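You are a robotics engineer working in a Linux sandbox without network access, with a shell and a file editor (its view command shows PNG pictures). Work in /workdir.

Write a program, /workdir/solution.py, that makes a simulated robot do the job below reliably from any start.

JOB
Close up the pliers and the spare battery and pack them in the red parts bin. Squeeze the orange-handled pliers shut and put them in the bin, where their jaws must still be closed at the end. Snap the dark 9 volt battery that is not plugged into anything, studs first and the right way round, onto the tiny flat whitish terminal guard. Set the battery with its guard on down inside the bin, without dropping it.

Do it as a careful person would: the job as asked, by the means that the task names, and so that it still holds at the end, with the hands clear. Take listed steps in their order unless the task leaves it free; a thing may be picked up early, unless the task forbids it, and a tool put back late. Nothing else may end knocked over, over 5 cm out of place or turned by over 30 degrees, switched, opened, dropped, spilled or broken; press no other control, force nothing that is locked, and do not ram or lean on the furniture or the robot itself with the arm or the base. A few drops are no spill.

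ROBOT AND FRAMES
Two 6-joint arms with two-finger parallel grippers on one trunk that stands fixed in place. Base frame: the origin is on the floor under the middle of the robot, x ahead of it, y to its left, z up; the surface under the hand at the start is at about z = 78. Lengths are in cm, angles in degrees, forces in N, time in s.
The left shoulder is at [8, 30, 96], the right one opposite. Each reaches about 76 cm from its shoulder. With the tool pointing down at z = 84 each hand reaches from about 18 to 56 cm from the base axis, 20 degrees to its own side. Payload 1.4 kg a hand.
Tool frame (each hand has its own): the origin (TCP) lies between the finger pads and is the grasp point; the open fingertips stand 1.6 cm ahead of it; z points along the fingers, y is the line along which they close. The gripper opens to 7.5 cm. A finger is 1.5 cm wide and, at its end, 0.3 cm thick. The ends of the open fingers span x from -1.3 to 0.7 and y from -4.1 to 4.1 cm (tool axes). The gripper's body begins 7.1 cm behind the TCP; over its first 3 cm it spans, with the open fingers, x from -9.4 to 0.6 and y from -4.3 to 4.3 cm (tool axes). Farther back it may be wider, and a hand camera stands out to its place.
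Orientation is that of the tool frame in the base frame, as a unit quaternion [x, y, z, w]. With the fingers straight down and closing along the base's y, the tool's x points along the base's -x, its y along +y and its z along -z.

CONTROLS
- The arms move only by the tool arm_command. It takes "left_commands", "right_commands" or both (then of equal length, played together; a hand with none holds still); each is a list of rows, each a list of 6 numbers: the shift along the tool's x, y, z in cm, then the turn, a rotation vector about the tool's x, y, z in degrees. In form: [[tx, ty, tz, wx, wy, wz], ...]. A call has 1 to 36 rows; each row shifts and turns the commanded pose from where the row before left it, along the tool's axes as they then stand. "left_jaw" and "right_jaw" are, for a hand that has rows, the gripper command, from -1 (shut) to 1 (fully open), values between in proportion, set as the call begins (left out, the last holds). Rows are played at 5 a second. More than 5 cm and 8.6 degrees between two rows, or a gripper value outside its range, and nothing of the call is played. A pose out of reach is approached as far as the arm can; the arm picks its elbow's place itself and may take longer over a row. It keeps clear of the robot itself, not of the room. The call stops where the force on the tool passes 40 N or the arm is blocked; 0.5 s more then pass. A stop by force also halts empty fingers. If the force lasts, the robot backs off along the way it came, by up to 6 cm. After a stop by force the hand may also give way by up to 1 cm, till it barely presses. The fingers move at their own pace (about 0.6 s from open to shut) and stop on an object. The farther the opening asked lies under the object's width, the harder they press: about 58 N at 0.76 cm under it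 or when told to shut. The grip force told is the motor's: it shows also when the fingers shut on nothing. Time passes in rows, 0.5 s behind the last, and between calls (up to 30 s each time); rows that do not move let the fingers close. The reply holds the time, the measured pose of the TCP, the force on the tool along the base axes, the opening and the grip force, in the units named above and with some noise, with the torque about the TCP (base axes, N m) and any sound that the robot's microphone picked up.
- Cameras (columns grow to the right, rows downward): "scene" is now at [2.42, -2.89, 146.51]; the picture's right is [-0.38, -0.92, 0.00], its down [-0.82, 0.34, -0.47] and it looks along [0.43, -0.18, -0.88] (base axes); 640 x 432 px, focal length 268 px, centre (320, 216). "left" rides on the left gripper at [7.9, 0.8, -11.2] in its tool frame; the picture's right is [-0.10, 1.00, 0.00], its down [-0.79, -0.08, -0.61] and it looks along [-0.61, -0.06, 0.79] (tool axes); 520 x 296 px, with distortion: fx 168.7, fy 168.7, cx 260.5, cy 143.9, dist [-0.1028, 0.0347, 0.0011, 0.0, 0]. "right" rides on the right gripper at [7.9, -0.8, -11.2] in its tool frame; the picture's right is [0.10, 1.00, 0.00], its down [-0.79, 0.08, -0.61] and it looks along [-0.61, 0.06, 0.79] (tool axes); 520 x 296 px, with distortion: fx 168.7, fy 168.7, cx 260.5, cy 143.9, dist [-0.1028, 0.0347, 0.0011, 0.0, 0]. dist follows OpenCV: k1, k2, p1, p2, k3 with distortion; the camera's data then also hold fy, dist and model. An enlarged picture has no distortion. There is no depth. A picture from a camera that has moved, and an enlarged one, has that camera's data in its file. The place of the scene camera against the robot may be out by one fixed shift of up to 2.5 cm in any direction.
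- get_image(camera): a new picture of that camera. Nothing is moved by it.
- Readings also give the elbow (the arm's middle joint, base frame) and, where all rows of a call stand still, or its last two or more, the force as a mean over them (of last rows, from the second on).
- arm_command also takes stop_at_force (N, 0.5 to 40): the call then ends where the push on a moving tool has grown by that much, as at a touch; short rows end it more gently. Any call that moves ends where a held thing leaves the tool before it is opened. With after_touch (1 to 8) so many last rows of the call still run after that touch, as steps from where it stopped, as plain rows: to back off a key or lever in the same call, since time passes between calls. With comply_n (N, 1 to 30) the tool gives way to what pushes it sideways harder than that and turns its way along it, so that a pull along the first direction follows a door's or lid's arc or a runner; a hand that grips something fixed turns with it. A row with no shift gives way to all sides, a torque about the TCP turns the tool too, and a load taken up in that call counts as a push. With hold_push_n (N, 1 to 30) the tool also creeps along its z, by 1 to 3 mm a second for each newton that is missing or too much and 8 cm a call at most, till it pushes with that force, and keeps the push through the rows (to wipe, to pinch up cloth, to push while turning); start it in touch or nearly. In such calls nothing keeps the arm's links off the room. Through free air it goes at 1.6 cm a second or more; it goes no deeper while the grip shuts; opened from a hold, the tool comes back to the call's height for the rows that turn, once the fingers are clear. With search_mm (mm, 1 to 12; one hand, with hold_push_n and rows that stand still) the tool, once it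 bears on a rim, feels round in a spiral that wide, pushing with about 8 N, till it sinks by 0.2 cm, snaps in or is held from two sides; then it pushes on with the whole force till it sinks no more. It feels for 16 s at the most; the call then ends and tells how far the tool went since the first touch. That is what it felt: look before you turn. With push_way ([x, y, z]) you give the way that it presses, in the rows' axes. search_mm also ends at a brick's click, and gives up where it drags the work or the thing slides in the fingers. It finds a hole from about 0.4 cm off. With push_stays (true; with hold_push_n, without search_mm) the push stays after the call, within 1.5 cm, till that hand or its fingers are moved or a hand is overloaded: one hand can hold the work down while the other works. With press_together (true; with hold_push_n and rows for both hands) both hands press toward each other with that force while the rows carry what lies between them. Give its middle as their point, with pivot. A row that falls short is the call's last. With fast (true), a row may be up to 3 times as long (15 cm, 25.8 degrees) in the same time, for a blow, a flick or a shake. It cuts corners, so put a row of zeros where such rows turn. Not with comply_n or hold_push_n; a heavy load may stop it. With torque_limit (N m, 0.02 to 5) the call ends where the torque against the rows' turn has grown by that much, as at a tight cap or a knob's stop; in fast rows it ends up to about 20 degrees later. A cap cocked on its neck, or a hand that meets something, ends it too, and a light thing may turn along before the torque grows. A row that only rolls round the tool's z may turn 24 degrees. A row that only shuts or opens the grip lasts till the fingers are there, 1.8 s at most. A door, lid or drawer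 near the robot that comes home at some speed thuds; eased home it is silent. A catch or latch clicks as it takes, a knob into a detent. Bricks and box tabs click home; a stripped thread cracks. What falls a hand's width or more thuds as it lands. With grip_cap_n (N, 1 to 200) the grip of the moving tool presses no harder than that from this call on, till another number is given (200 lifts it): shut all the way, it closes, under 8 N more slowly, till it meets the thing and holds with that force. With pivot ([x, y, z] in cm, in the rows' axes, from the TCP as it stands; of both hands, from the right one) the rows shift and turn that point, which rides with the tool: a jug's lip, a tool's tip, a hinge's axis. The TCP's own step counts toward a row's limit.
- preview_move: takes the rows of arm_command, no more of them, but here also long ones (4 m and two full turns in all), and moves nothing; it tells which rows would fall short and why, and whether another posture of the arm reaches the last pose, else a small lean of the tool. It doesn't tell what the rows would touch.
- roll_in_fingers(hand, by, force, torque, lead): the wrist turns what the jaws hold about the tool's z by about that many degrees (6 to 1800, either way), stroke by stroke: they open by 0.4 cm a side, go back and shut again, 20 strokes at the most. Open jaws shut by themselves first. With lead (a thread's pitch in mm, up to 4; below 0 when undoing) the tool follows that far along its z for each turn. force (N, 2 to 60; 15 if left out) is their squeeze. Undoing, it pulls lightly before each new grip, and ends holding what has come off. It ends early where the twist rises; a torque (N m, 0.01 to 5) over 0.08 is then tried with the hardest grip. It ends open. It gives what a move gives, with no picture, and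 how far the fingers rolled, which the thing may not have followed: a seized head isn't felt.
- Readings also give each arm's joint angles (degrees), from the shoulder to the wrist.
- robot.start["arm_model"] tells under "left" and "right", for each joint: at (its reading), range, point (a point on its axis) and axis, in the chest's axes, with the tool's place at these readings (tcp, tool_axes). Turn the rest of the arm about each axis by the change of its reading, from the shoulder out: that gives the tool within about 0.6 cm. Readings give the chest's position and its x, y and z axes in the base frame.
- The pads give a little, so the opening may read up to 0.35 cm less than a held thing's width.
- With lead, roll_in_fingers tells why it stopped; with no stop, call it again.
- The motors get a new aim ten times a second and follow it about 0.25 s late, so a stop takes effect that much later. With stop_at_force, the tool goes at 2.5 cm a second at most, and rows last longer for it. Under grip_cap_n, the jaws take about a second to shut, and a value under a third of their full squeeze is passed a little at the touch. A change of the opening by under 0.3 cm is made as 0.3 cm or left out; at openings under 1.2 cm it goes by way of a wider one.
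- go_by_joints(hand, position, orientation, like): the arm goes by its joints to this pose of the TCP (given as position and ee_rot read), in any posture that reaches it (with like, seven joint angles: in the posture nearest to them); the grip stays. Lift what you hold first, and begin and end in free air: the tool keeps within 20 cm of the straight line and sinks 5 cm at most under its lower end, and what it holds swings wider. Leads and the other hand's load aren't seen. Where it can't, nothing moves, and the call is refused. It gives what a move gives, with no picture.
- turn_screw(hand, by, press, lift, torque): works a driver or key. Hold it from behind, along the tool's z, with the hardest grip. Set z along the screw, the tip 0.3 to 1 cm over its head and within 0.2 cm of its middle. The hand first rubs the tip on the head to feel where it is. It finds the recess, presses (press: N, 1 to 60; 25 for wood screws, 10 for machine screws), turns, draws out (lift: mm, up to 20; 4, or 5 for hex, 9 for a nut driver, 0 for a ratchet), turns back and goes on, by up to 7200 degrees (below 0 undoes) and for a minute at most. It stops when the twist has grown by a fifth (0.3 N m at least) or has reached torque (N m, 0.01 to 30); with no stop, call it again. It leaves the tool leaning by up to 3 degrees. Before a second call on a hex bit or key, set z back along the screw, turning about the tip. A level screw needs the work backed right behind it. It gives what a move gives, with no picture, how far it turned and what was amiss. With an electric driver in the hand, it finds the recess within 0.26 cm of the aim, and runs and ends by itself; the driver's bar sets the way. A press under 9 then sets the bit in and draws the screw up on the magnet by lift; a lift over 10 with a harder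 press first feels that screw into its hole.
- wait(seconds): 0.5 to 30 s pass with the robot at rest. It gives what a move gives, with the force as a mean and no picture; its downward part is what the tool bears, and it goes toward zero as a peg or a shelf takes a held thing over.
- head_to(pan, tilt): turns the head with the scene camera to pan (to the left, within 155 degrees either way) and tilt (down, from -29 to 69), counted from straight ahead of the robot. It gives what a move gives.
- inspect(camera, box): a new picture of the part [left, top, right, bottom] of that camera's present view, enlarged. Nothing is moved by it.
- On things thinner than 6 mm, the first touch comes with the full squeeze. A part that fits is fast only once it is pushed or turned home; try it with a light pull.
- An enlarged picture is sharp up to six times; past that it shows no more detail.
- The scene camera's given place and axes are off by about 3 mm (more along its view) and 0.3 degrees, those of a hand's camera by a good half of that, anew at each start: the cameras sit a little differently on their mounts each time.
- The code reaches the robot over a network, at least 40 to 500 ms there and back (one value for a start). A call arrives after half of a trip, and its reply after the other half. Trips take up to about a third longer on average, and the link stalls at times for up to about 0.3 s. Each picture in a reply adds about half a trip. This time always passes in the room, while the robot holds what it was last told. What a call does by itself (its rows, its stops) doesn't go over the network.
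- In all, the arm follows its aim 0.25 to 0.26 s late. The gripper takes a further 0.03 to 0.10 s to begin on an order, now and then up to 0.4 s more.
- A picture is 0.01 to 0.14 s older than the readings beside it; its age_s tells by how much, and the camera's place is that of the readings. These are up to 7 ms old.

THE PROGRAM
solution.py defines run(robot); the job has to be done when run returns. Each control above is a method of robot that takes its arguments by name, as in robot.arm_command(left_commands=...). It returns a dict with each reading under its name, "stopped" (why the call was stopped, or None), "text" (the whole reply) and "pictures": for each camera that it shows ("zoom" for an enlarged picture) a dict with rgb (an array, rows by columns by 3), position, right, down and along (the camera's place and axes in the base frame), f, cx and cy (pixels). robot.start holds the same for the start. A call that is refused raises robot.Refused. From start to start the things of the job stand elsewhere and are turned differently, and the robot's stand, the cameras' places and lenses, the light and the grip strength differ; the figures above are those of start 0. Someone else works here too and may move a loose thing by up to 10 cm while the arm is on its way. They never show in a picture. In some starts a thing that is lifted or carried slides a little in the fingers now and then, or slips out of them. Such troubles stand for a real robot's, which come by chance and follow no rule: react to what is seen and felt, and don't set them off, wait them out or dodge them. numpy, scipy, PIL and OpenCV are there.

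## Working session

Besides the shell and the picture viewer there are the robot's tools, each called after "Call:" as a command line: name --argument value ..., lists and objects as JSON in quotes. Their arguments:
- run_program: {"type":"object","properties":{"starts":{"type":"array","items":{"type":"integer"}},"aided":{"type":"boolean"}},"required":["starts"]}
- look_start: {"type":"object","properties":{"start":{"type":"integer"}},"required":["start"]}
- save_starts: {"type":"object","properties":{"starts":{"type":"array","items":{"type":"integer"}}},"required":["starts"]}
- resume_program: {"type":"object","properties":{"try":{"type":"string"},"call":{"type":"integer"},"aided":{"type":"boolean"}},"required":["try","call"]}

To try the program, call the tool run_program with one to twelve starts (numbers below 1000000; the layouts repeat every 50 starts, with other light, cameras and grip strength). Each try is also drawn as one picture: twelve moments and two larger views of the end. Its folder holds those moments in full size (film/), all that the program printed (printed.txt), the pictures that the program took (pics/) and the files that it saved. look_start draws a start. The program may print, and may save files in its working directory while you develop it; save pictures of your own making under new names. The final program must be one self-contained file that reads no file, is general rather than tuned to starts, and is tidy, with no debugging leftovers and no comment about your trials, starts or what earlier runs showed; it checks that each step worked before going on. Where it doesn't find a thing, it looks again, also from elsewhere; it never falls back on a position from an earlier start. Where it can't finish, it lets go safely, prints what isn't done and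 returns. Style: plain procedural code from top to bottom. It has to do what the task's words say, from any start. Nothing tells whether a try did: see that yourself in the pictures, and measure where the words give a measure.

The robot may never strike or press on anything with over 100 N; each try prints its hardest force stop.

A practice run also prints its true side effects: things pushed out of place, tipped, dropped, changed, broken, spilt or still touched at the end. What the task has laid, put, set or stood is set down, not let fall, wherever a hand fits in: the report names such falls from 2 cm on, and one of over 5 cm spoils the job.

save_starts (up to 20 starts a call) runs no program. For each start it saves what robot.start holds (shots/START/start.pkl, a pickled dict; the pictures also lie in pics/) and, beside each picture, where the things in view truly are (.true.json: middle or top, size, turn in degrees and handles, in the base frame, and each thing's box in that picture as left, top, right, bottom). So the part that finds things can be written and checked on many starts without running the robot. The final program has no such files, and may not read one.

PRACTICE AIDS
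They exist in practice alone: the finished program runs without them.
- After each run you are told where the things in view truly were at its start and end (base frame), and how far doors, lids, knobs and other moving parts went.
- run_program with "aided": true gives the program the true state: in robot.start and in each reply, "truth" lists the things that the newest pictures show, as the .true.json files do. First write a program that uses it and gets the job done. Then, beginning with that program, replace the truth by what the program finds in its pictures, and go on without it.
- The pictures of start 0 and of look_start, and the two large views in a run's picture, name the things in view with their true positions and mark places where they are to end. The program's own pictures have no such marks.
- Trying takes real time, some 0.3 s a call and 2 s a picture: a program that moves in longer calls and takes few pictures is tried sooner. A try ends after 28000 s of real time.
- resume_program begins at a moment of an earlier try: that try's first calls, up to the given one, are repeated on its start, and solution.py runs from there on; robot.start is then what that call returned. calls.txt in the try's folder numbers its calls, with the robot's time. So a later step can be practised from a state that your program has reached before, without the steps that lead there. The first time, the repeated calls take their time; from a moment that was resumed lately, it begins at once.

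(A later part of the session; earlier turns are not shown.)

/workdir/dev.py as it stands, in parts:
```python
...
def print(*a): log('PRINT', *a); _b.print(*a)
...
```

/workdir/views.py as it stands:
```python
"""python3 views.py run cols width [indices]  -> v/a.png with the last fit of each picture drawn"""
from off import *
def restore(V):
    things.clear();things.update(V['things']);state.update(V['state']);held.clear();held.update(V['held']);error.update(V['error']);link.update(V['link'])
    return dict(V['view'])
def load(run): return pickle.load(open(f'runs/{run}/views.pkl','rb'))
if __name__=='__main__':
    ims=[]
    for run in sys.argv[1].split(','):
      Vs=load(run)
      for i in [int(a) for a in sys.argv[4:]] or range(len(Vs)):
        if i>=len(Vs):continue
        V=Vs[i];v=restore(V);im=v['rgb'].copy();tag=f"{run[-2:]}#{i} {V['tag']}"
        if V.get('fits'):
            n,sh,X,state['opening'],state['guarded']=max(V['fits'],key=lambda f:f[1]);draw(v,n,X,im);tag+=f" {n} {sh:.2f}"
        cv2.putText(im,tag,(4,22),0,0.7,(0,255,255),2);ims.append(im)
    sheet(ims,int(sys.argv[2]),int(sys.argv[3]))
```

```bash
cd /workdir && grep -v "^\[[0-9]*\]    fit" runs/014_start7/log.txt | cut -c1-230; grep -v "^\[[0-9]*\]    fit\|     c " runs/014_start0/log.txt | cut -c1-230 | tail -32
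```

```text
[1] route -> left to [36. 38. 99.] q [ 25.  -1. 105.  63. -33.  66.] least 6.00 top 99 call 2
[6] route -> right to [ 36. -38.  99.] q [-25.  -1. 105.  63.  33. -66.] least 6.00 top 99 call 5
[10] find -> bin [53.52 -7.88 78.  ] y0.2 t0.0 open 30 head -0.09 TRUE [55.0, -7.0, 84.2] y0.0 t0
[10] find -> pliers [ 35.   -21.83  78.  ] y-92.0 t0.0 open 30 head -0.09 TRUE [39.0, -17.2, 78.9] y-106.0 t0 pivot [36.6, -20.9, 78.9] open 30.0
[10] find -> battery [51.52 19.16 78.  ] y-89.8 t0.0 open 30 head -0.09 TRUE [53.0, 20.0, 80.3] y-90.0 t0
[10] find -> guard [42.32  9.86 78.  ] y-62.6 t0.0 open 30 head -0.09 TRUE [44.0, 10.8, 78.3] y-63.0 t0
[10] sight_bin -> left True err [-1.49 -0.61 -0.39] [ 1.03  0.63 -1.07]
[10] sight_bin -> right True err [-1.69 -0.71 -0.22] [ 0.85  2.44 -0.55]
[20] set_gap -> right 5.8: 5.8 force 0.1
[20] route -> right to [ 34.86 -25.79  83.68] q [  7.  14. 121.  44. -11.  99.] least 2.61 top 99 call 19
[30] sight_bin -> right False err [-1.69 -0.71 -0.22] [ 0.85  2.44 -0.55]
[30] look -> right pliers [ 35.   -21.83  78.  ] y-92.0 t0.0 err [-1.43 -1.38 -0.49] [ 0.78  2.43 -1.18] TRUE [39.0, -17.2, 78.9] y-106.0 t0 pivot [36.6, -20.9, 78.9] open 30.0
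[32] look -> right pliers [ 34.93 -21.72  78.  ] y-91.7 t0.0 err [-1.44 -1.34 -0.39] [ 0.19  2.29 -1.19] TRUE [39.0, -17.2, 78.9] y-106.0 t0 pivot [36.6, -20.9, 78.9] open 30.0
[32] lower goal [ 34.81 -25.68  79.68]
[33]      c [ 34.89 -25.74  82.27] r [-0.33 -0.29 -0.21] F [-1.8, -0.9, 1.4] gap 5.8
[34]      c [ 34.8  -25.68  81.88] r [-0.32 -0.27 -0.05] F [0.2, -1.3, 2.9] gap 5.8
[34]      c [ 34.75 -25.72  81.28] r [ 0.11  0.45 -0.04] F [3.7, 1.3, 0.8] gap 5.8
[35]      c [ 34.91 -25.6   80.96] r [ 0.18 -0.1   0.17] F [-0.7, 0.2, 2.3] gap 5.8
[36]      c [ 34.77 -25.59  80.65] r [0.18 0.06 0.16] F [2.1, -0.5, 0.4] gap 5.8
[37]      c [ 34.83 -25.7   80.36] r [ 0.18  0.04 -0.  ] F [-1.5, 0.4, 2.0] gap 5.8
[38]      c [ 34.88 -25.63  80.08] r [ 0.1  -0.02  0.17] F [0.2, 0.2, 1.5] gap 5.8
[38]      c [ 34.76 -25.7   79.86] r [ 0.18  0.04 -0.  ] F [-0.4, 0.1, 2.0] gap 5.8
[39]      c [ 34.7  -25.64  79.67] r [-0.15  0.22  0.07] F [-0.8, -1.1, 1.6] gap 5.8
[39] lower -> right height -0.01 off [-0.11  0.04 -0.01] [-0.15  0.22  0.07] F [-0.8, -1.1, 1.6]
[42] set_gap -> right 0.0: 2.28 force 50.1
[44] set_gap -> right 3.9: 3.88 force 0.1
[48] look -> right pliers [ 34.92 -21.48  78.  ] y-94.9 t0.0 err [-1.45 -1.35 -0.3 ] [ 0.26  2.2  -1.19] TRUE [38.1, -16.3, 78.9] y-94.0 t0 pivot [36.6, -20.5, 78.9] open 0.0
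[48] choose -> pliers right width 6.5 grip z [-0.34  0.   -0.94] goal [ 53.74 -12.39  78.78] y-87.9 t8.0 final True
[52] set_gap -> right 7.5: 7.48 force 0.0
[52] route -> right to [ 35.33 -17.9   83.71] q [ 22.  16. 119.  35.  17. -63.] least 2.20 top 86 call 51
[65] sight_bin -> right True err [-1.64 -1.42 -0.01] [-1.69  1.49 -0.91]
[65] look -> right pliers [ 35.09 -21.55  78.  ] y-94.5 t0.0 err [-1.65 -1.44 -0.33] [-1.45  1.44 -0.91] TRUE [38.1, -16.3, 78.9] y-94.0 t0 pivot [36.6, -20.5, 78.9] open 0.0
[68] look -> right pliers [ 35.14 -21.69  78.  ] y-94.6 t0.0 err [-1.64 -1.44 -0.31] [-1.54  1.48 -0.91] TRUE [38.1, -16.3, 78.9] y-94.0 t0 pivot [36.6, -20.5, 78.9] open 0.0
[68] lower goal [ 35.53 -18.11  79.71]
[69]      c [ 35.62 -18.    82.35] r [-0.08 -0.08  0.08] F [-1.5, 0.5, 1.8] gap 7.48
[70]      c [ 35.71 -17.98  81.88] r [-0.08 -0.23 -0.03] F [0.0, 1.9, 1.5] gap 7.48
[71]      c [ 35.6  -18.11  81.42] r [ 0.19  0.35 -0.1 ] F [-0.7, -0.8, 1.8] gap 7.48
[72]      c [ 35.47 -18.1   80.85] r [0.19 0.27 0.38] F [3.7, 0.3, 1.7] gap 7.48
[72]      c [ 35.54 -18.15  80.68] r [ 0.42 -0.13  0.23] F [-0.3, 0.3, 1.9] gap 7.48
[73]      c [ 35.53 -18.11  80.35] r [ 0.17  0.03 -0.16] F [0.0, -0.7, 3.1] gap 7.48
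[74]      c [ 35.53 -18.14  80.18] r [ 0.09 -0.05 -0.17] F [0.6, 0.0, 1.9] gap 7.48
[75]      c [ 35.51 -18.17  79.89] r [ 0.11  0.27 -0.12] F [-3.6, -0.7, 2.4] gap 7.48
[76]      c [ 35.58 -18.04  79.77] r [-0.   -0.    0.09] F [-0.3, -0.5, 2.2] gap 7.48
[76] lower -> right height 0.06 off [0.05 0.08 0.06] [-0.   -0.    0.09] F [-0.3, -0.5, 2.2]
[78] set_gap -> right 0.0: 6.48 force 50.8
[83] check_grip -> slid 1.32 gap 6.48 in tool [ 3.84 -0.23  0.4 ] now [ 35.5  -21.63  81.95] y-91.4 t0.2 TRUE [38.3, -16.1, 82.7] y-91.0 t0 pivot [36.9, -20.4, 82.7] open -0.0
[83] choose -> pliers right width 6.48 grip z [-0.34  0.02 -0.94] goal [ 53.37 -12.58  78.47] y-87.2 t1.0 final True
[83] route -> right to [53.2  -9.11 84.16] q [ 23.  69.  27.  75.  20. -66.] least 0.38 top 98 call 81
[94] sight_bin -> right True err [-1.96 -1.26 -0.31] [-1.26  1.23 -0.81]
[94] check_grip -> slid 0.09 gap 6.48 in tool [ 3.77 -0.22  0.43] now [ 52.94 -16.3   91.53] y-75.5 t15.1 TRUE [54.5, -10.8, 92.4] y-75.0 t14 pivot [54.4, -15.2, 92.0] open -0.0
[94] route -> right to [53.2  -9.11 84.16] q [ 22.  76.  14.  82.  20. -66.] least 0.33 top 94 call 90
[120] check_grip -> slid 0.22 gap 6.48 in tool [ 3.92 -0.16  0.43] now [ 53.38 -12.63  82.32] y-87.2 t0.7 TRUE [55.5, -7.2, 82.8] y-87.0 t2 pivot [54.5, -11.5, 82.8] open -0.0
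[124] lower goal [53.28 -9.06 80.24]
[124]      c [53.28 -9.   84.67] r [ 0.54 -0.53 -0.05] F [0.8, -0.5, -3.3] gap 6.48
[125]      c [53.28 -8.99 84.67] r [ 0.54 -0.53 -0.05] F [0.5, 0.2, -2.1] gap 6.48
[126]      c [53.72 -8.84 85.34] r [ 0.93 -1.94 -0.04] F [-3.9, -2.1, -1.0] gap 6.48
[127]      c [53.5  -8.93 85.68] r [ 0.88 -1.71  0.08] F [-4.6, -2.1, -1.3] gap 6.48
[127] lower -> right height 5.44 off [0.22 0.12 5.44] [ 0.88 -1.71  0.08] F [-4.6, -2.1, -1.3]
[130] PRINT Trouble: the right hand was held up.
[130] route -> right to [ 34.04 -39.26  98.69] q [-25.  -1. 105.  63.  33. -66.] least 0.33 top 100 call 129
[154] find -> bin [53.52 -7.88 78.  ] y0.1 t0.0 open 0 head -0.09 TRUE [55.0, -7.0, 84.3] y0.0 t0
[154] find -> battery [51.53 19.15 78.  ] y-89.9 t0.0 open 0 head -0.09 TRUE [53.0, 20.0, 80.3] y-90.0 t0
[154] find -> guard [42.33  9.87 78.  ] y-62.8 t0.0 open 0 head -0.09 TRUE [44.0, 10.8, 78.3] y-63.0 t0
[154] sight_bin -> left True err [-1.46 -0.56 -0.43] [ 1.01  0.64 -0.98]
[154] sight_bin -> right True err [-2.01 -0.29 -0.21] [ 0.3   2.14 -1.29]
[154] choose -> pliers right width 6.48 grip z [-0.35  0.01 -0.94] goal [ 53.99 -12.52  78.42] y-84.4 t0.5 final True
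[154] route -> right to [53.69 -9.   84.19] q [ 22.  71.  24.  77.  18. -71.] least 0.44 top 99 call 156
[168] sight_bin -> right True err [-1.75 -1.46 -0.15] [-0.27  2.27 -1.55]
[168] check_grip -> slid 0.32 gap 6.48 in tool [ 3.94 -0.24  0.36] now [ 54.63 -19.06  90.38] y-77.6 t12.2 TRUE [56.2, -13.1, 90.4] y-76.0 t13 pivot [56.0, -17.5, 90.9] open -0.0
[168] route -> right to [53.69 -9.   84.19] q [ 23.  71.  23.  76.  19. -70.] least 0.39 top 95 call 164
[197] check_grip -> slid 0.11 gap 6.48 in tool [ 3.86 -0.26  0.29] now [ 54.02 -12.43  82.5 ] y-84.2 t0.4 TRUE [55.9, -6.9, 82.8] y-83.0 t1 pivot [55.1, -11.3, 82.8] open -0.0
[200] lower goal [53.58 -9.01 80.02]
[201]      c [53.79 -8.97 84.66] r [ 0.05 -0.65 -0.09] F [4.4, 0.8, -0.4] gap 6.48
[202]      c [53.64 -9.02 84.4 ] r [-0.12 -0.15 -0.08] F [-3.6, -1.6, -2.6] gap 6.48
[203]      c [53.47 -9.13 83.23] r [-0.21  0.59 -0.11] F [-6.4, -3.0, -3.7] gap 6.48
[204]      c [53.45 -8.98 82.44] r [-0.13  0.48  0.03] F [-9.2, -4.1, -3.5] gap 6.48
[204]      c [53.63 -8.94 81.89] r [-0.04  0.09 -0.04] F [15.5, 5.9, -3.4] gap 6.48
[205]      c [53.47 -8.96 81.09] r [-0.13  0.48  0.03] F [15.0, 5.1, -3.9] gap 6.48
[206]      c [53.46 -8.93 80.8 ] r [0.11 0.41 0.01] F [4.5, 0.4, -3.4] gap 6.48
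[207]      c [53.64 -8.94 80.8 ] r [ 0.31 -0.42  0.03] F [12.7, 5.1, -2.4] gap 6.48
[208]      c [53.6  -8.92 80.75] r [ 0.31 -0.42  0.03] F [2.9, 1.2, -3.4] gap 6.48
[209]      c [53.68 -8.93 81.19] r [ 0.37 -0.48 -0.07] F [0.9, -0.1, -2.4] gap 6.48
[209]      c [53.68 -8.92 82.2 ] r [ 0.47 -0.61  0.16] F [-6.7, -2.5, -3.5] gap 6.48
[209] lower -> right height 2.18 off [0.1  0.08 2.18] [ 0.47 -0.61  0.16] F [-6.7, -2.5, -3.5]
[214] PRINT Trouble: the pliers did not come down where it should.
[214] route -> right to [ 34.25 -39.46  98.85] q [-25.  -1. 105.  63.  33. -66.] least 1.97 top 101 call 214
[229] PRINT Not done: the pliers are not packed shut; the guard is not on the battery; the battery is not packed.
[229] END calls 226 real 467 cpu 18
[229]   truth bin [55.0, -7.0, 84.3] y0.0 t0
[229]   truth battery [53.0, 20.0, 80.3] y-90.0 t0
[229]   truth guard [44.0, 10.8, 78.3] y-63.0 t0
[229]   truth pliers [37.5, -37.5, 97.7] y-132.0 t14 pivot [33.8, -39.7, 96.7] open -0.0
[200] sight_bin -> right False err [-1.29 -0.24  0.09] [ 2.44 -1.97 -4.07]
[200] check_grip -> slid 2.24 gap 6.34 in tool [-3.08  0.28  1.8 ] now [49.3  -4.62 87.22] y95.9 t17.9 TRUE [49.1, -6.2, 87.4] y98.0 t12 pivot [49.7, -1.9, 86.8] open -0.0
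[200] choose -> pliers right width 6.34 grip z [ 0.25 -0.03 -0.97] goal [48.76 -1.54 78.36] y95.8 t1.0 final True
[200] route -> right to [49.15 -4.94 83.39] q [ 31.  68.  31.  78.  11. -65.] least 0.40 top 95 call 175
[210] sight_bin -> right False err [-1.29 -0.24  0.09] [ 2.44 -1.97 -4.07]
[210] check_grip -> slid 1.16 gap 6.34 in tool [-3.19  0.26  1.82] now [48.98 -3.65 87.86] y102.6 t7.1 TRUE [49.2, -5.6, 87.8] y104.0 t5 pivot [49.5, -1.1, 87.9] open -0.0
[210] choose -> pliers right width 6.34 grip z [ 0.2  -0.02 -0.98] goal [49.2  -1.59 78.44] y96.2 t1.9 final True
[210] route -> right to [49.52 -5.07 83.61] q [ 31.  68.  31.  77.   8. -64.] least 0.46 top 92 call 182
[219] sight_bin -> right False err [-1.29 -0.24  0.09] [ 2.44 -1.97 -4.07]
[219] check_grip -> slid 0.72 gap 6.34 in tool [-3.28  0.23  1.79] now [47.23 -4.42 91.15] y102.6 t11.7 TRUE [47.0, -7.1, 91.1] y103.0 t10 pivot [47.3, -2.6, 91.4] open -0.0
[219] choose -> pliers right width 6.34 grip z [ 0.17 -0.02 -0.99] goal [49.12 -1.58 78.51] y96.4 t1.5 final True
[219] route -> right to [49.42 -5.12 83.7 ] q [ 31.  70.  28.  80.   7. -64.] least 0.46 top 97 call 189
[228] sight_bin -> right False err [-1.29 -0.24  0.09] [ 2.44 -1.97 -4.07]
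[228] check_grip -> slid 0.28 gap 6.34 in tool [-3.44  0.26  2.01] now [50.36 -4.22 90.86] y97.7 t13.7 TRUE [50.2, -6.7, 91.0] y98.0 t12 pivot [50.8, -2.3, 91.1] open -0.0
[228] route -> right to [49.42 -5.12 83.7 ] q [ 31.  70.  28.  80.   7. -64.] least 0.26 top 94 call 196
[254] check_grip -> slid 1.06 gap 6.34 in tool [-3.73  0.3   2.14] now [49.05 -0.99 82.81] y98.1 t3.2 TRUE [49.2, -2.8, 82.8] y98.0 t2 pivot [49.9, 1.6, 82.9] open -0.0
[254] choose -> pliers right width 6.34 grip z [ 0.13 -0.02 -0.99] goal [49.33 -1.53 79.07] y96.7 t4.1 final True
[254] route -> right to [49.56 -5.59 84.5 ] q [ 31.  65.  36.  75.   7. -63.] least 0.39 top 89 call 219
[273] check_grip -> slid 3.44 gap 6.34 in tool [-3.18  0.28  1.65] now [49.42 -2.18 83.54] y95.8 t6.0 TRUE [49.4, -3.5, 83.2] y97.0 t3 pivot [50.2, 0.8, 83.4] open -0.0
[273] choose -> pliers right width 6.34 grip z [ 0.28 -0.05 -0.96] goal [49.1  -1.54 78.67] y94.8 t2.0 final True
[273] route -> right to [49.33 -5.07 83.28] q [ 29.  66.  36.  74.  15. -63.] least 0.43 top 89 call 235
[299] check_grip -> slid 0.79 gap 6.34 in tool [-3.12  0.24  1.76] now [49.22 -1.5  82.42] y96.1 t3.1 TRUE [49.1, -3.0, 81.9] y95.0 t10 pivot [50.0, 1.3, 82.5] open -0.0
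[304] lower goal [49.22 -5.04 79.49]
[310] lower -> right height 2.46 off [ 0.01 -0.06  2.46] [ 0.03 -0.17 -0.27] F [-2.1, -0.5, -2.6]
[316] PRINT Trouble: the pliers did not come down where it should.
[316] route -> right to [ 34.71 -38.24  99.09] q [-25.  -1. 105.  63.  33. -66.] least 1.91 top 102 call 272
[332] PRINT Not done: the pliers are not packed shut; the guard is not on the battery; the battery is not packed.
[332] END calls 284 real 640 cpu 29
[332]   truth bin [50.3, -4.6, 84.2] y-5.0 t0
[332]   truth battery [48.0, 20.0, 80.3] y-90.0 t0
[332]   truth guard [35.0, 15.4, 78.3] y137.0 t0
[332]   truth pliers [35.3, -37.3, 98.8] y48.0 t27 pivot [38.8, -35.3, 100.7] open -0.0
```

View /workdir/runs/014_start7/film.png

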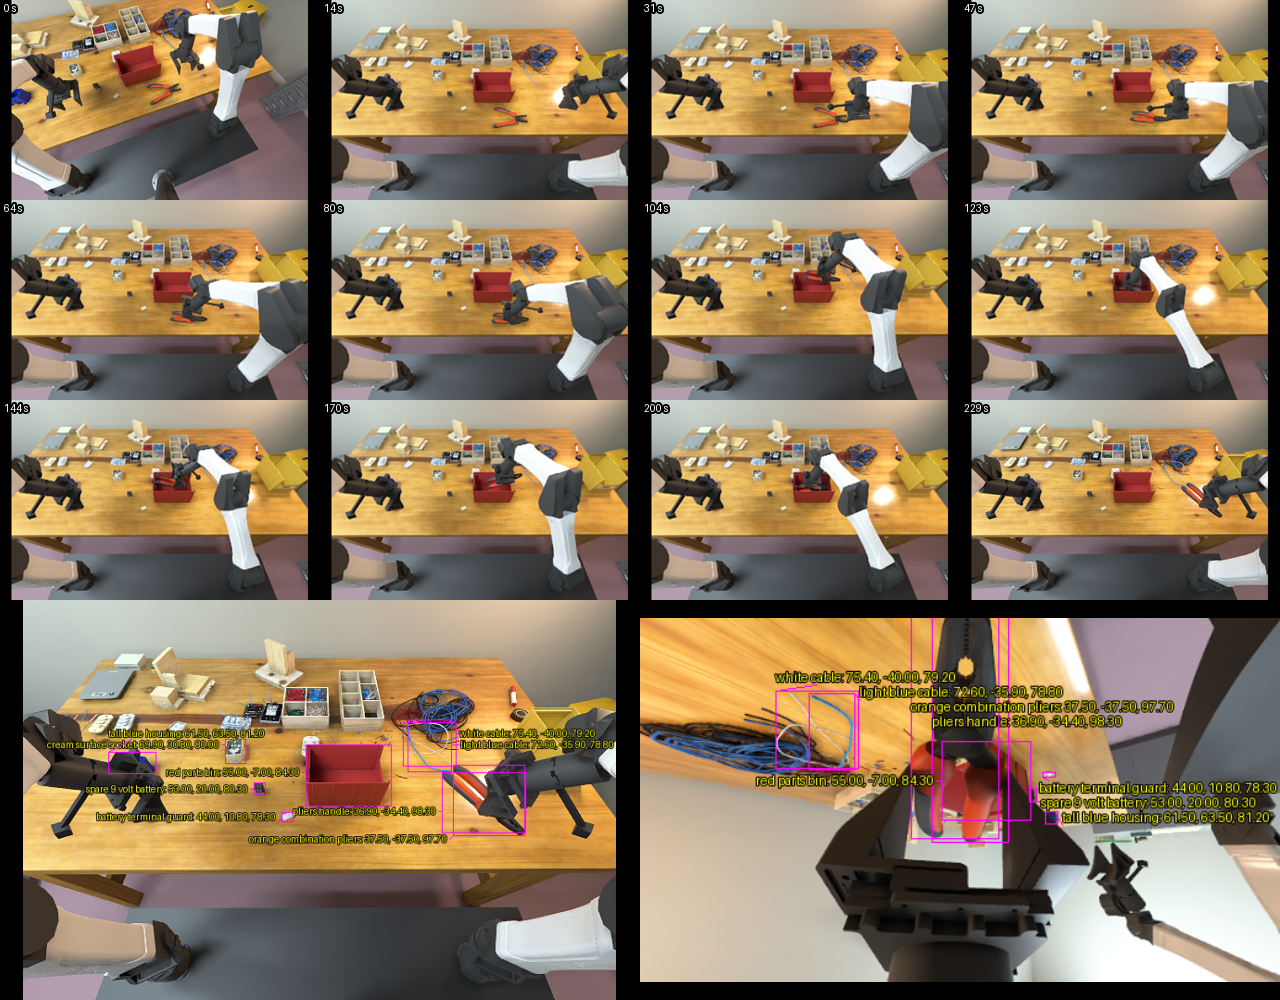

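```bash
cd /workdir && sed -n '88,132p' runs/014_start7/calls.txt | cut -c1-260; python3 - <<'EOF'
import pickle
Vs=pickle.load(open('/workdir/runs/014_start7/views.pkl','rb'))
for V in Vs:
    if V['call'] in range(88,200): print(V['call'],V['link']['right_joint angles'],V['link']['text'][:400].replace('\n',' | '))
EOF
```

```text
88 93.5 s arm_command
89 93.6 s inspect
90 93.9 s inspect
91 95.4 s arm_command
92 96.4 s arm_command
93 97.4 s arm_command
94 98.4 s arm_command
95 99.4 s arm_command
96 100.4 s arm_command
97 101.4 s arm_command
98 102.4 s arm_command
99 103.4 s arm_command
100 104.4 s arm_command
101 105.5 s arm_command
102 106.5 s arm_command
103 107.5 s arm_command
104 108.5 s arm_command
105 109.6 s arm_command
106 110.7 s arm_command
107 111.7 s arm_command
108 112.7 s arm_command
109 113.7 s arm_command
110 114.7 s arm_command
111 115.7 s arm_command
112 116.7 s arm_command
113 117.7 s arm_command
114 118.7 s arm_command
115 119.5 s arm_command
116 120.3 s arm_command
117 120.4 s inspect
118 121.3 s arm_command
119 122.1 s arm_command
120 122.9 s arm_command
121 123.7 s arm_command
122 124.5 s arm_command
123 125.3 s arm_command
124 126.1 s arm_command
125 126.9 s arm_command
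126 127.9 s arm_command
127 128.7 s arm_command
128 129.5 s arm_command
129 130.5 s arm_command
130 131.8 s arm_command
131 132.8 s arm_command
132 133.9 s arm_command
89 [18.7, 38.1, 0.0, 65.4, 57.6, 69.1, -82.4] clock: 93.5 | left_position: [35.84, 38.07, 99.01] | left_ee_rot: [0.367, 0.88, -0.116, 0.278] | left_contact_force: [-0.2, -0.1, 1.5] | left_moment: [0.07, -0.01, -0.02] | left_finger_gap: 7.5 | left_gripper_force: 0.1 | left_joint angles: [-25.6, -1.0, 0.0, 104.8, 63.2, 57.2, -66.9] | left_elbow: [7.41, 30.69, 122.39] | right_position: [53.62, -11.89, 93.55] | right_ee_rot: [0.768, -0.593, -0.067, -0.232] | right_con
90 [18.7, 38.1, 0.0, 65.4, 57.6, 69.1, -82.4] clock: 93.5 | left_position: [35.84, 38.07, 99.01] | left_ee_rot: [0.367, 0.88, -0.116, 0.278] | left_contact_force: [-0.2, -0.1, 1.5] | left_moment: [0.07, -0.01, -0.02] | left_finger_gap: 7.5 | left_gripper_force: 0.1 | left_joint angles: [-25.6, -1.0, 0.0, 104.8, 63.2, 57.2, -66.9] | left_elbow: [7.41, 30.69, 122.39] | right_position: [53.62, -11.89, 93.55] | right_ee_rot: [0.768, -0.593, -0.067, -0.232] | right_con
117 [22.3, 75.4, 0.0, 14.2, 81.7, 70.4, -66.5] clock: 120.3 | left_position: [35.83, 38.06, 99.02] | left_ee_rot: [0.367, 0.88, -0.116, 0.278] | left_contact_force: [0.3, -0.2, 0.1] | left_moment: [0.04, -0.01, -0.01] | left_finger_gap: 7.5 | left_gripper_force: 0.1 | left_joint angles: [-25.6, -1.0, 0.0, 104.8, 63.2, 57.2, -66.9] | left_elbow: [7.41, 30.69, 122.39] | right_position: [55.24, -7.84, 84.39] | right_ee_rot: [0.697, -0.693, -0.13, -0.133] | right_conta
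150 [-25.4, -1.2, 0.0, 105.0, 62.6, 57.1, -66.2] clock: 154.2 | left_position: [35.83, 38.05, 99.03] | left_ee_rot: [0.366, 0.88, -0.116, 0.278] | left_contact_force: [0.0, -0.5, -0.5] | left_moment: [-0.02, 0.0, 0.01] | left_finger_gap: 7.5 | left_gripper_force: 0.1 | left_joint angles: [-25.6, -1.0, 0.0, 104.8, 63.2, 57.1, -66.9] | left_elbow: [7.41, 30.69, 122.39] | right_position: [35.95, -38.01, 99.07] | right_ee_rot: [-0.363, 0.881, 0.115, 0.28] | right_contact
151 [-25.4, -1.2, 0.0, 105.0, 62.6, 57.1, -66.2] clock: 154.2 | left_position: [35.83, 38.05, 99.03] | left_ee_rot: [0.366, 0.88, -0.116, 0.278] | left_contact_force: [0.0, -0.5, -0.5] | left_moment: [-0.02, 0.0, 0.01] | left_finger_gap: 7.5 | left_gripper_force: 0.1 | left_joint angles: [-25.6, -1.0, 0.0, 104.8, 63.2, 57.1, -66.9] | left_elbow: [7.41, 30.69, 122.39] | right_position: [35.95, -38.01, 99.07] | right_ee_rot: [-0.363, 0.881, 0.115, 0.28] | right_contact
152 [-25.4, -1.2, 0.0, 105.0, 62.6, 57.1, -66.2] clock: 154.2 | left_position: [35.83, 38.05, 99.03] | left_ee_rot: [0.366, 0.88, -0.116, 0.278] | left_contact_force: [0.0, -0.5, -0.5] | left_moment: [-0.02, 0.0, 0.01] | left_finger_gap: 7.5 | left_gripper_force: 0.1 | left_joint angles: [-25.6, -1.0, 0.0, 104.8, 63.2, 57.1, -66.9] | left_elbow: [7.41, 30.69, 122.39] | right_position: [35.95, -38.01, 99.07] | right_ee_rot: [-0.363, 0.881, 0.115, 0.28] | right_contact
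153 [-25.4, -1.2, 0.0, 105.0, 62.6, 57.1, -66.2] clock: 154.2 | left_position: [35.83, 38.05, 99.03] | left_ee_rot: [0.366, 0.88, -0.116, 0.278] | left_contact_force: [0.0, -0.5, -0.5] | left_moment: [-0.02, 0.0, 0.01] | left_finger_gap: 7.5 | left_gripper_force: 0.1 | left_joint angles: [-25.6, -1.0, 0.0, 104.8, 63.2, 57.1, -66.9] | left_elbow: [7.41, 30.69, 122.39] | right_position: [35.95, -38.01, 99.07] | right_ee_rot: [-0.363, 0.881, 0.115, 0.28] | right_contact
154 [-25.4, -1.2, 0.0, 105.0, 62.6, 57.1, -66.2] clock: 154.2 | left_position: [35.83, 38.05, 99.03] | left_ee_rot: [0.366, 0.88, -0.116, 0.278] | left_contact_force: [0.0, -0.5, -0.5] | left_moment: [-0.02, 0.0, 0.01] | left_finger_gap: 7.5 | left_gripper_force: 0.1 | left_joint angles: [-25.6, -1.0, 0.0, 104.8, 63.2, 57.1, -66.9] | left_elbow: [7.41, 30.69, 122.39] | right_position: [35.95, -38.01, 99.07] | right_ee_rot: [-0.363, 0.881, 0.115, 0.28] | right_contact
155 [-25.4, -1.2, 0.0, 105.0, 62.6, 57.1, -66.2] clock: 154.2 | left_position: [35.83, 38.05, 99.03] | left_ee_rot: [0.366, 0.88, -0.116, 0.278] | left_contact_force: [0.0, -0.5, -0.5] | left_moment: [-0.02, 0.0, 0.01] | left_finger_gap: 7.5 | left_gripper_force: 0.1 | left_joint angles: [-25.6, -1.0, 0.0, 104.8, 63.2, 57.1, -66.9] | left_elbow: [7.41, 30.69, 122.39] | right_position: [35.95, -38.01, 99.07] | right_ee_rot: [-0.363, 0.881, 0.115, 0.28] | right_contact
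156 [-25.4, -1.2, 0.0, 105.0, 62.6, 57.1, -66.2] clock: 154.2 | left_position: [35.83, 38.05, 99.03] | left_ee_rot: [0.366, 0.88, -0.116, 0.278] | left_contact_force: [0.0, -0.5, -0.5] | left_moment: [-0.02, 0.0, 0.01] | left_finger_gap: 7.5 | left_gripper_force: 0.1 | left_joint angles: [-25.6, -1.0, 0.0, 104.8, 63.2, 57.1, -66.9] | left_elbow: [7.41, 30.69, 122.39] | right_position: [35.95, -38.01, 99.07] | right_ee_rot: [-0.363, 0.881, 0.115, 0.28] | right_contact
163 [19.4, 47.9, 0.0, 51.3, 67.5, 79.6, -82.4] clock: 167.5 | left_position: [35.82, 38.05, 99.03] | left_ee_rot: [0.367, 0.88, -0.117, 0.278] | left_contact_force: [0.4, 0.4, -0.6] | left_moment: [0.01, 0.0, -0.03] | left_finger_gap: 7.5 | left_gripper_force: 0.1 | left_joint angles: [-25.6, -1.0, 0.0, 104.8, 63.2, 57.1, -66.9] | left_elbow: [7.41, 30.69, 122.39] | right_position: [55.29, -13.96, 91.66] | right_ee_rot: [0.774, -0.615, -0.016, -0.145] | right_conta
164 [19.4, 47.9, 0.0, 51.3, 67.5, 79.6, -82.4] clock: 167.5 | left_position: [35.82, 38.05, 99.03] | left_ee_rot: [0.367, 0.88, -0.117, 0.278] | left_contact_force: [0.4, 0.4, -0.6] | left_moment: [0.01, 0.0, -0.03] | left_finger_gap: 7.5 | left_gripper_force: 0.1 | left_joint angles: [-25.6, -1.0, 0.0, 104.8, 63.2, 57.1, -66.9] | left_elbow: [7.41, 30.69, 122.39] | right_position: [55.29, -13.96, 91.66] | right_ee_rot: [0.774, -0.615, -0.016, -0.145] | right_conta
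194 [23.0, 71.1, 0.0, 23.2, 76.6, 71.2, -69.7] clock: 196.6 | left_position: [35.82, 38.04, 99.03] | left_ee_rot: [0.367, 0.88, -0.117, 0.278] | left_contact_force: [0.0, 1.1, -0.1] | left_moment: [0.03, 0.02, 0.03] | left_finger_gap: 7.5 | left_gripper_force: 0.2 | left_joint angles: [-25.6, -1.0, 0.0, 104.8, 63.2, 57.1, -66.9] | left_elbow: [7.41, 30.69, 122.39] | right_position: [55.37, -7.47, 84.28] | right_ee_rot: [0.721, -0.669, -0.119, -0.136] | right_contac
```

```bash
cd /workdir && grep -v "     c " runs/014_start0/log.txt | cut -c1-200 | head -90
```

```text
[1] route -> left to [36. 38. 99.] q [ 25.  -1. 105.  63. -33.  66.] least 6.00 top 99 call 2
[10] route -> right to [ 36. -38.  99.] q [-25.  -1. 105.  63.  33. -66.] least 6.00 top 99 call 8
[17] find -> bin [49.14 -6.41 78.  ] y0.1 t0.0 open 30 head -0.57 TRUE [50.0, -7.0, 84.2] y0.0 t0
[17] find -> pliers [ 31.89 -22.6   78.  ] y-51.8 t0.0 open 30 head -0.57 TRUE [32.5, -18.9, 78.9] y-66.0 t0 pivot [33.0, -23.3, 78.9] open 30.0
[17] find -> battery [47.26 20.71 78.  ] y-90.3 t0.0 open 30 head -0.57 TRUE [48.0, 20.0, 80.3] y-90.0 t0
[17] find -> guard [34.05 16.03 78.  ] y137.1 t0.0 open 30 head -0.57 TRUE [35.0, 15.4, 78.3] y137.0 t0
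[17]    fit #5 left bin 1.00 moved [-2.44  4.41  3.22] [-2.97 -0.26  2.49]
[17]    fit #5 left bin 1.00 moved [-0. -0.  0.] [-0.01  0.01 -0.01]
[17] sight_bin -> left True err [-1.06  1.26 -0.77] [ 2.97  0.26 -2.49]
[17]    fit #6 right bin 1.00 moved [ 0.72  1.37 -1.97] [-2.03  1.4   0.47]
[17]    fit #6 right bin 1.00 moved [ 0.  0. -0.] [ 0.01 -0.01  0.  ]
[17] sight_bin -> right True err [-1.21 -0.28  0.54] [ 1.97 -1.46 -4.47]
[27] set_gap -> right 5.8: 5.81 force 0.0
[27] route -> right to [ 34.34 -25.72  83.68] q [  8.  16. 120.  39. -10.  54.] least 2.61 top 100 call 24
[36]    fit #8 right bin 0.88 moved [ 0.38  0.36 -0.83] [-0.73  1.03  1.15]
[36]    fit #8 right bin 0.88 moved [-0. -0.  0.] [-0.    0.01 -0.  ]
[36] sight_bin -> right True err [-0.74  0.57  0.88] [ 2.73 -2.49 -5.61]
[36]    fit #9 right pliers 0.85 moved [-0.42  0.53  0.87] [ 0.05 -0.07  0.09]
[36]    fit #9 right pliers 0.55 moved [ 0.23 -0.15  0.  ] [0.02 0.02 2.65]
[36]    fit #9 right pliers 0.61 moved [ 0.14 -0.1   0.04] [0.01 0.04 1.6 ]
[36]    fit #9 right pliers 0.86 moved [-0.02  0.02  0.1 ] [0.01 0.02 0.1 ]
[36] look -> right pliers [ 31.63 -22.61  78.  ] y-51.6 t0.0 err [-0.74  0.57 -0.09] [ 2.67 -2.44 -5.61] TRUE [32.5, -18.9, 78.9] y-66.0 t0 pivot [33.0, -23.3, 78.9] open 30.0
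[39]    fit #10 right pliers 0.93 moved [-0.12  0.18  0.28] [0.3  0.43 0.04]
[39]    fit #10 right pliers 0.60 moved [ 0.21 -0.16  0.06] [0.01 0.04 2.12]
[39]    fit #10 right pliers 0.85 moved [-0.02 -0.02  0.26] [-0.03  0.01  0.51]
[39]    fit #10 right pliers 0.94 moved [-0.02  0.01  0.05] [0.04 0.06 0.09]
[39] look -> right pliers [ 31.5 -22.6  78. ] y-51.5 t0.0 err [-0.76  0.59 -0.39] [ 2.35 -2.93 -5.59] TRUE [32.5, -18.9, 78.9] y-66.0 t0 pivot [33.0, -23.3, 78.9] open 30.0
[39] lower goal [ 33.97 -25.7   79.68]
[48] lower -> right height 0.01 off [-0.03 -0.02  0.01] [ 0.15 -0.06  0.06] F [-3.1, -0.5, 3.0]
[51] set_gap -> right 0.0: 2.31 force 58.2
[53] set_gap -> right 3.9: 3.89 force 0.0
[58]    fit #11 right pliers 0.85 moved [-0.02 -0.01 -0.03] [-0.04  0.12 -1.77]
[58]    fit #11 right pliers 0.85 moved [ 0. -0. -0.] [-0.01  0.01 -0.02]
[58]    fit #11 right pliers 0.66 moved [-0.03  0.05 -0.18] [0.03 0.03 0.07]
[58]    fit #11 right pliers 0.60 moved [-0.06  0.11 -0.28] [ 0.07  0.06 -0.26]
[58] look -> right pliers [ 31.27 -22.28  78.  ] y-53.3 t0.0 err [-0.78  0.59 -0.35] [ 2.4  -3.07 -5.59] TRUE [31.2, -18.9, 78.9] y-53.0 t0 pivot [32.7, -23.1, 78.9] open 0.0
[58] choose -> pliers right width 6.5 grip z [ 0.17  0.   -0.98] goal [49.06 -1.68 79.79] y91.0 t6.6 final True
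[63] set_gap -> right 7.5: 7.5 force 0.0
[63] route -> right to [ 28.8  -18.81  83.77] q [ 22.   9. 127.  44. -11.  69.] least 2.29 top 86 call 56
[67]    fit #12 right bin 1.00 moved [ 1.2  -0.43 -0.88] [-0.36  1.08  0.25]
[67]    fit #12 right bin 1.00 moved [-0.  0.  0.] [ 0.  0. -0.]
[67] sight_bin -> right True err [-0.68  1.07  0.07] [ 2.81 -4.13 -5.83]
[67]    fit #13 right pliers 0.85 moved [ 0.17 -0.4   0.3 ] [-0.08  0.47 -0.67]
[67]    fit #13 right pliers 0.86 moved [-0.    0.    0.01] [-0.02  0.05  0.  ]
[67]    fit #13 right pliers 0.58 moved [ 0.11 -0.13 -0.23] [ 0.   -0.04  0.99]
[67]    fit #13 right pliers 0.50 moved [ 0.08 -0.14 -0.19] [ 0.01 -0.01  2.44]
[67] look -> right pliers [ 31.62 -22.14  78.  ] y-53.9 t0.0 err [-0.72  1.06 -0.26] [ 2.94 -4.65 -5.82] TRUE [31.2, -18.9, 78.9] y-53.0 t0 pivot [32.7, -23.1, 78.9] open 0.0
[70]    fit #14 right pliers 0.85 moved [ 0.03 -0.07  0.03] [-0.08  0.59 -0.24]
[70]    fit #14 right pliers 0.85 moved [ 0. -0. -0.] [-0.01  0.06 -0.  ]
[70]    fit #14 right pliers 0.57 moved [ 0.11 -0.13 -0.22] [-0.   -0.06  1.03]
[70]    fit #14 right pliers 0.49 moved [ 0.07 -0.15 -0.14] [-0.01  0.    2.49]
[70] look -> right pliers [ 31.65 -22.21  78.  ] y-54.2 t0.0 err [-0.77  1.05 -0.31] [ 3.06 -5.3  -5.81] TRUE [31.2, -18.9, 78.9] y-53.0 t0 pivot [32.7, -23.1, 78.9] open 0.0
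[70] lower goal [ 29.24 -18.7   79.77]
[80] lower -> right height -0.01 off [ 0.02  0.   -0.01] [0.04 0.05 0.2 ] F [-0.5, 0.1, 1.9]
[83] set_gap -> right 0.0: 6.36 force 57.7
[88]    fit #15 right pliers 0.99 moved [ 0.33  0.11 -0.04] [-0.24 -0.01  5.18]
[88] check_grip -> slid 2.07 gap 6.36 in tool [-4.    0.24  2.46] now [ 31.88 -22.15  81.96] y-49.3 t0.4 TRUE [31.2, -19.1, 82.9] y-49.0 t0 pivot [33.0, -23.1, 82.9] open -0.0
[88] choose -> pliers right width 6.36 grip z [ 0.17 -0.01 -0.99] goal [48.96 -1.77 79.57] y95.6 t5.7 final True
[88] route -> right to [49.18 -6.28 84.91] q [ 28.  63.  37.  79.  13. -68.] least 0.46 top 102 call 82
[107] sight_bin -> right False err [-0.77  1.05 -0.31] [ 3.06 -5.3  -5.81]
[107]    fit #16 right pliers 0.59 moved [-0.07 -0.1  -0.02] [0.63 0.36 0.26]
[107]    fit #16 right pliers 0.41 moved [-0.08  0.15 -0.35] [0.6  0.01 1.07]
[107] check_grip -> slid 0.31 gap 6.36 in tool [-3.9   0.31  2.45] now [48.62 -4.42 88.97] y95.3 t7.1 TRUE [47.8, -8.6, 89.6] y96.0 t3 pivot [48.6, -4.2, 89.8] open -0.0
[107] route -> right to [49.18 -6.28 84.91] q [ 28.  63.  37.  79.  13. -68.] least 0.40 top 99 call 93
[152]    fit #17 right pliers 0.65 moved [ 0.03 -0.06  0.02] [-0.41  0.12  0.37]
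[152]    fit #17 right pliers 0.65 moved [ 0.   -0.23  0.25] [-0.01  0.35  0.19]
[152] check_grip -> slid 0.18 gap 6.34 in tool [-4.03  0.3   2.58] now [48.9  -1.77 83.42] y96.0 t5.9 TRUE [48.4, -6.0, 84.0] y97.0 t6 pivot [49.2, -1.6, 84.2] open -0.0
[156] lower goal [49.19 -6.32 81.06]
[163] lower -> right height 2.44 off [0.07 0.06 2.44] [ 0.02 -0.32  0.05] F [-7.8, -4.0, -4.7]
[168] PRINT Trouble: the pliers did not come down where it should.
[168] route -> right to [ 35.23 -36.95  98.69] q [-25.  -1. 105.  63.  33. -66.] least 1.58 top 99 call 149
[182] find -> bin [49.13 -6.16 78.  ] y-0.1 t0.0 open 0 head -0.59 TRUE [50.0, -6.7, 84.3] y0.0 t0
[182] find -> battery [47.21 20.69 78.  ] y-90.5 t0.0 open 0 head -0.59 TRUE [48.0, 20.0, 80.3] y-90.0 t0
[182] find -> guard [34.06 16.05 78.  ] y137.3 t0.0 open 0 head -0.59 TRUE [35.0, 15.4, 78.3] y137.0 t0
[182]    fit #22 left bin 1.00 moved [ 0.    0.8  -0.03] [ 0.02  0.03 -0.07]
[182]    fit #22 left bin 1.00 moved [ 0. -0. -0.] [0. 0. 0.]
[182] sight_bin -> left True err [-1.13  1.31 -0.76] [ 2.95  0.23 -2.42]
[182]    fit #23 right bin 1.00 moved [-0.29 -0.71  0.8 ] [ 0.54 -3.31 -1.8 ]
[182]    fit #23 right bin 1.00 moved [ 0.  0. -0.] [-0. -0.  0.]
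[182] sight_bin -> right True err [-1.29 -0.24  0.09] [ 2.44 -1.97 -4.07]
[182] choose -> pliers right width 6.34 grip z [ 0.16 -0.03 -0.99] goal [49.18 -1.56 78.63] y97.2 t2.3 final True
[182] route -> right to [49.52 -5.96 84.48] q [ 31.  65.  34.  77.   7. -65.] least 0.44 top 106 call 166
[200] sight_bin -> right False err [-1.29 -0.24  0.09] [ 2.44 -1.97 -4.07]
[200]    fit #25 right pliers 0.58 moved [-0.02 -0.05  0.09] [-0.26  0.32  0.06]
[200]    fit #25 right pliers 0.65 moved [0.02 0.02 0.03] [ 2.98 -0.19 -1.21]
[200] check_grip -> slid 2.24 gap 6.34 in tool [-3.08  0.28  1.8 ] now [49.3  -4.62 87.22] y95.9 t17.9 TRUE [49.1, -6.2, 87.4] y98.0 t12 pivot [49.7, -1.9, 86.8] open -0.0
[200] choose -> pliers right width 6.34 grip z [ 0.25 -0.03 -0.97] goal [48.76 -1.54 78.36] y95.8 t1.0 final True
[200] route -> right to [49.15 -4.94 83.39] q [ 31.  68.  31.  78.  11. -65.] least 0.40 top 95 call 175
[210] sight_bin -> right False err [-1.29 -0.24  0.09] [ 2.44 -1.97 -4.07]
[210]    fit #26 right pliers 0.68 moved [ 0.    0.12 -0.  ] [2.67 0.1  1.13]
```

```bash
cd /workdir && python3 views.py 014_start0 3 520 9 11 13 15 16 17 25 29 31 && cp v/a.png v/b.png && grep -n "fit #" runs/014_start7/log.txt | awk '{print $3,$4,$5,$6}' | uniq | tr '\n' ';' ; python3 views.py 014_start7 3 520 8 10 11 14 15 16 17 25 27
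```

```text
#6 left bin 1.00;#7 right bin 1.00;#9 right pliers 0.90;#9 right pliers 0.59;#9 right pliers 0.81;#9 right pliers 0.90;#10 right pliers 0.89;#10 right pliers 0.63;#10 right pliers 0.81;#10 right pliers 0.89;#11 right pliers 0.84;#11 right pliers 0.67;#11 right pliers 0.66;#12 right bin 1.00;#13 right pliers 0.96;#13 right pliers 0.64;#13 right pliers 0.56;#14 right pliers 0.96;#14 right pliers 0.67;#14 right pliers 0.65;#15 right pliers 0.94;#16 right bin 0.89;#17 right pliers 0.88;#18 right pliers 0.76;#23 left bin 1.00;#24 right bin 1.00;#26 right bin 0.99;#27 right pliers 0.82;#28 right pliers 0.72;
```

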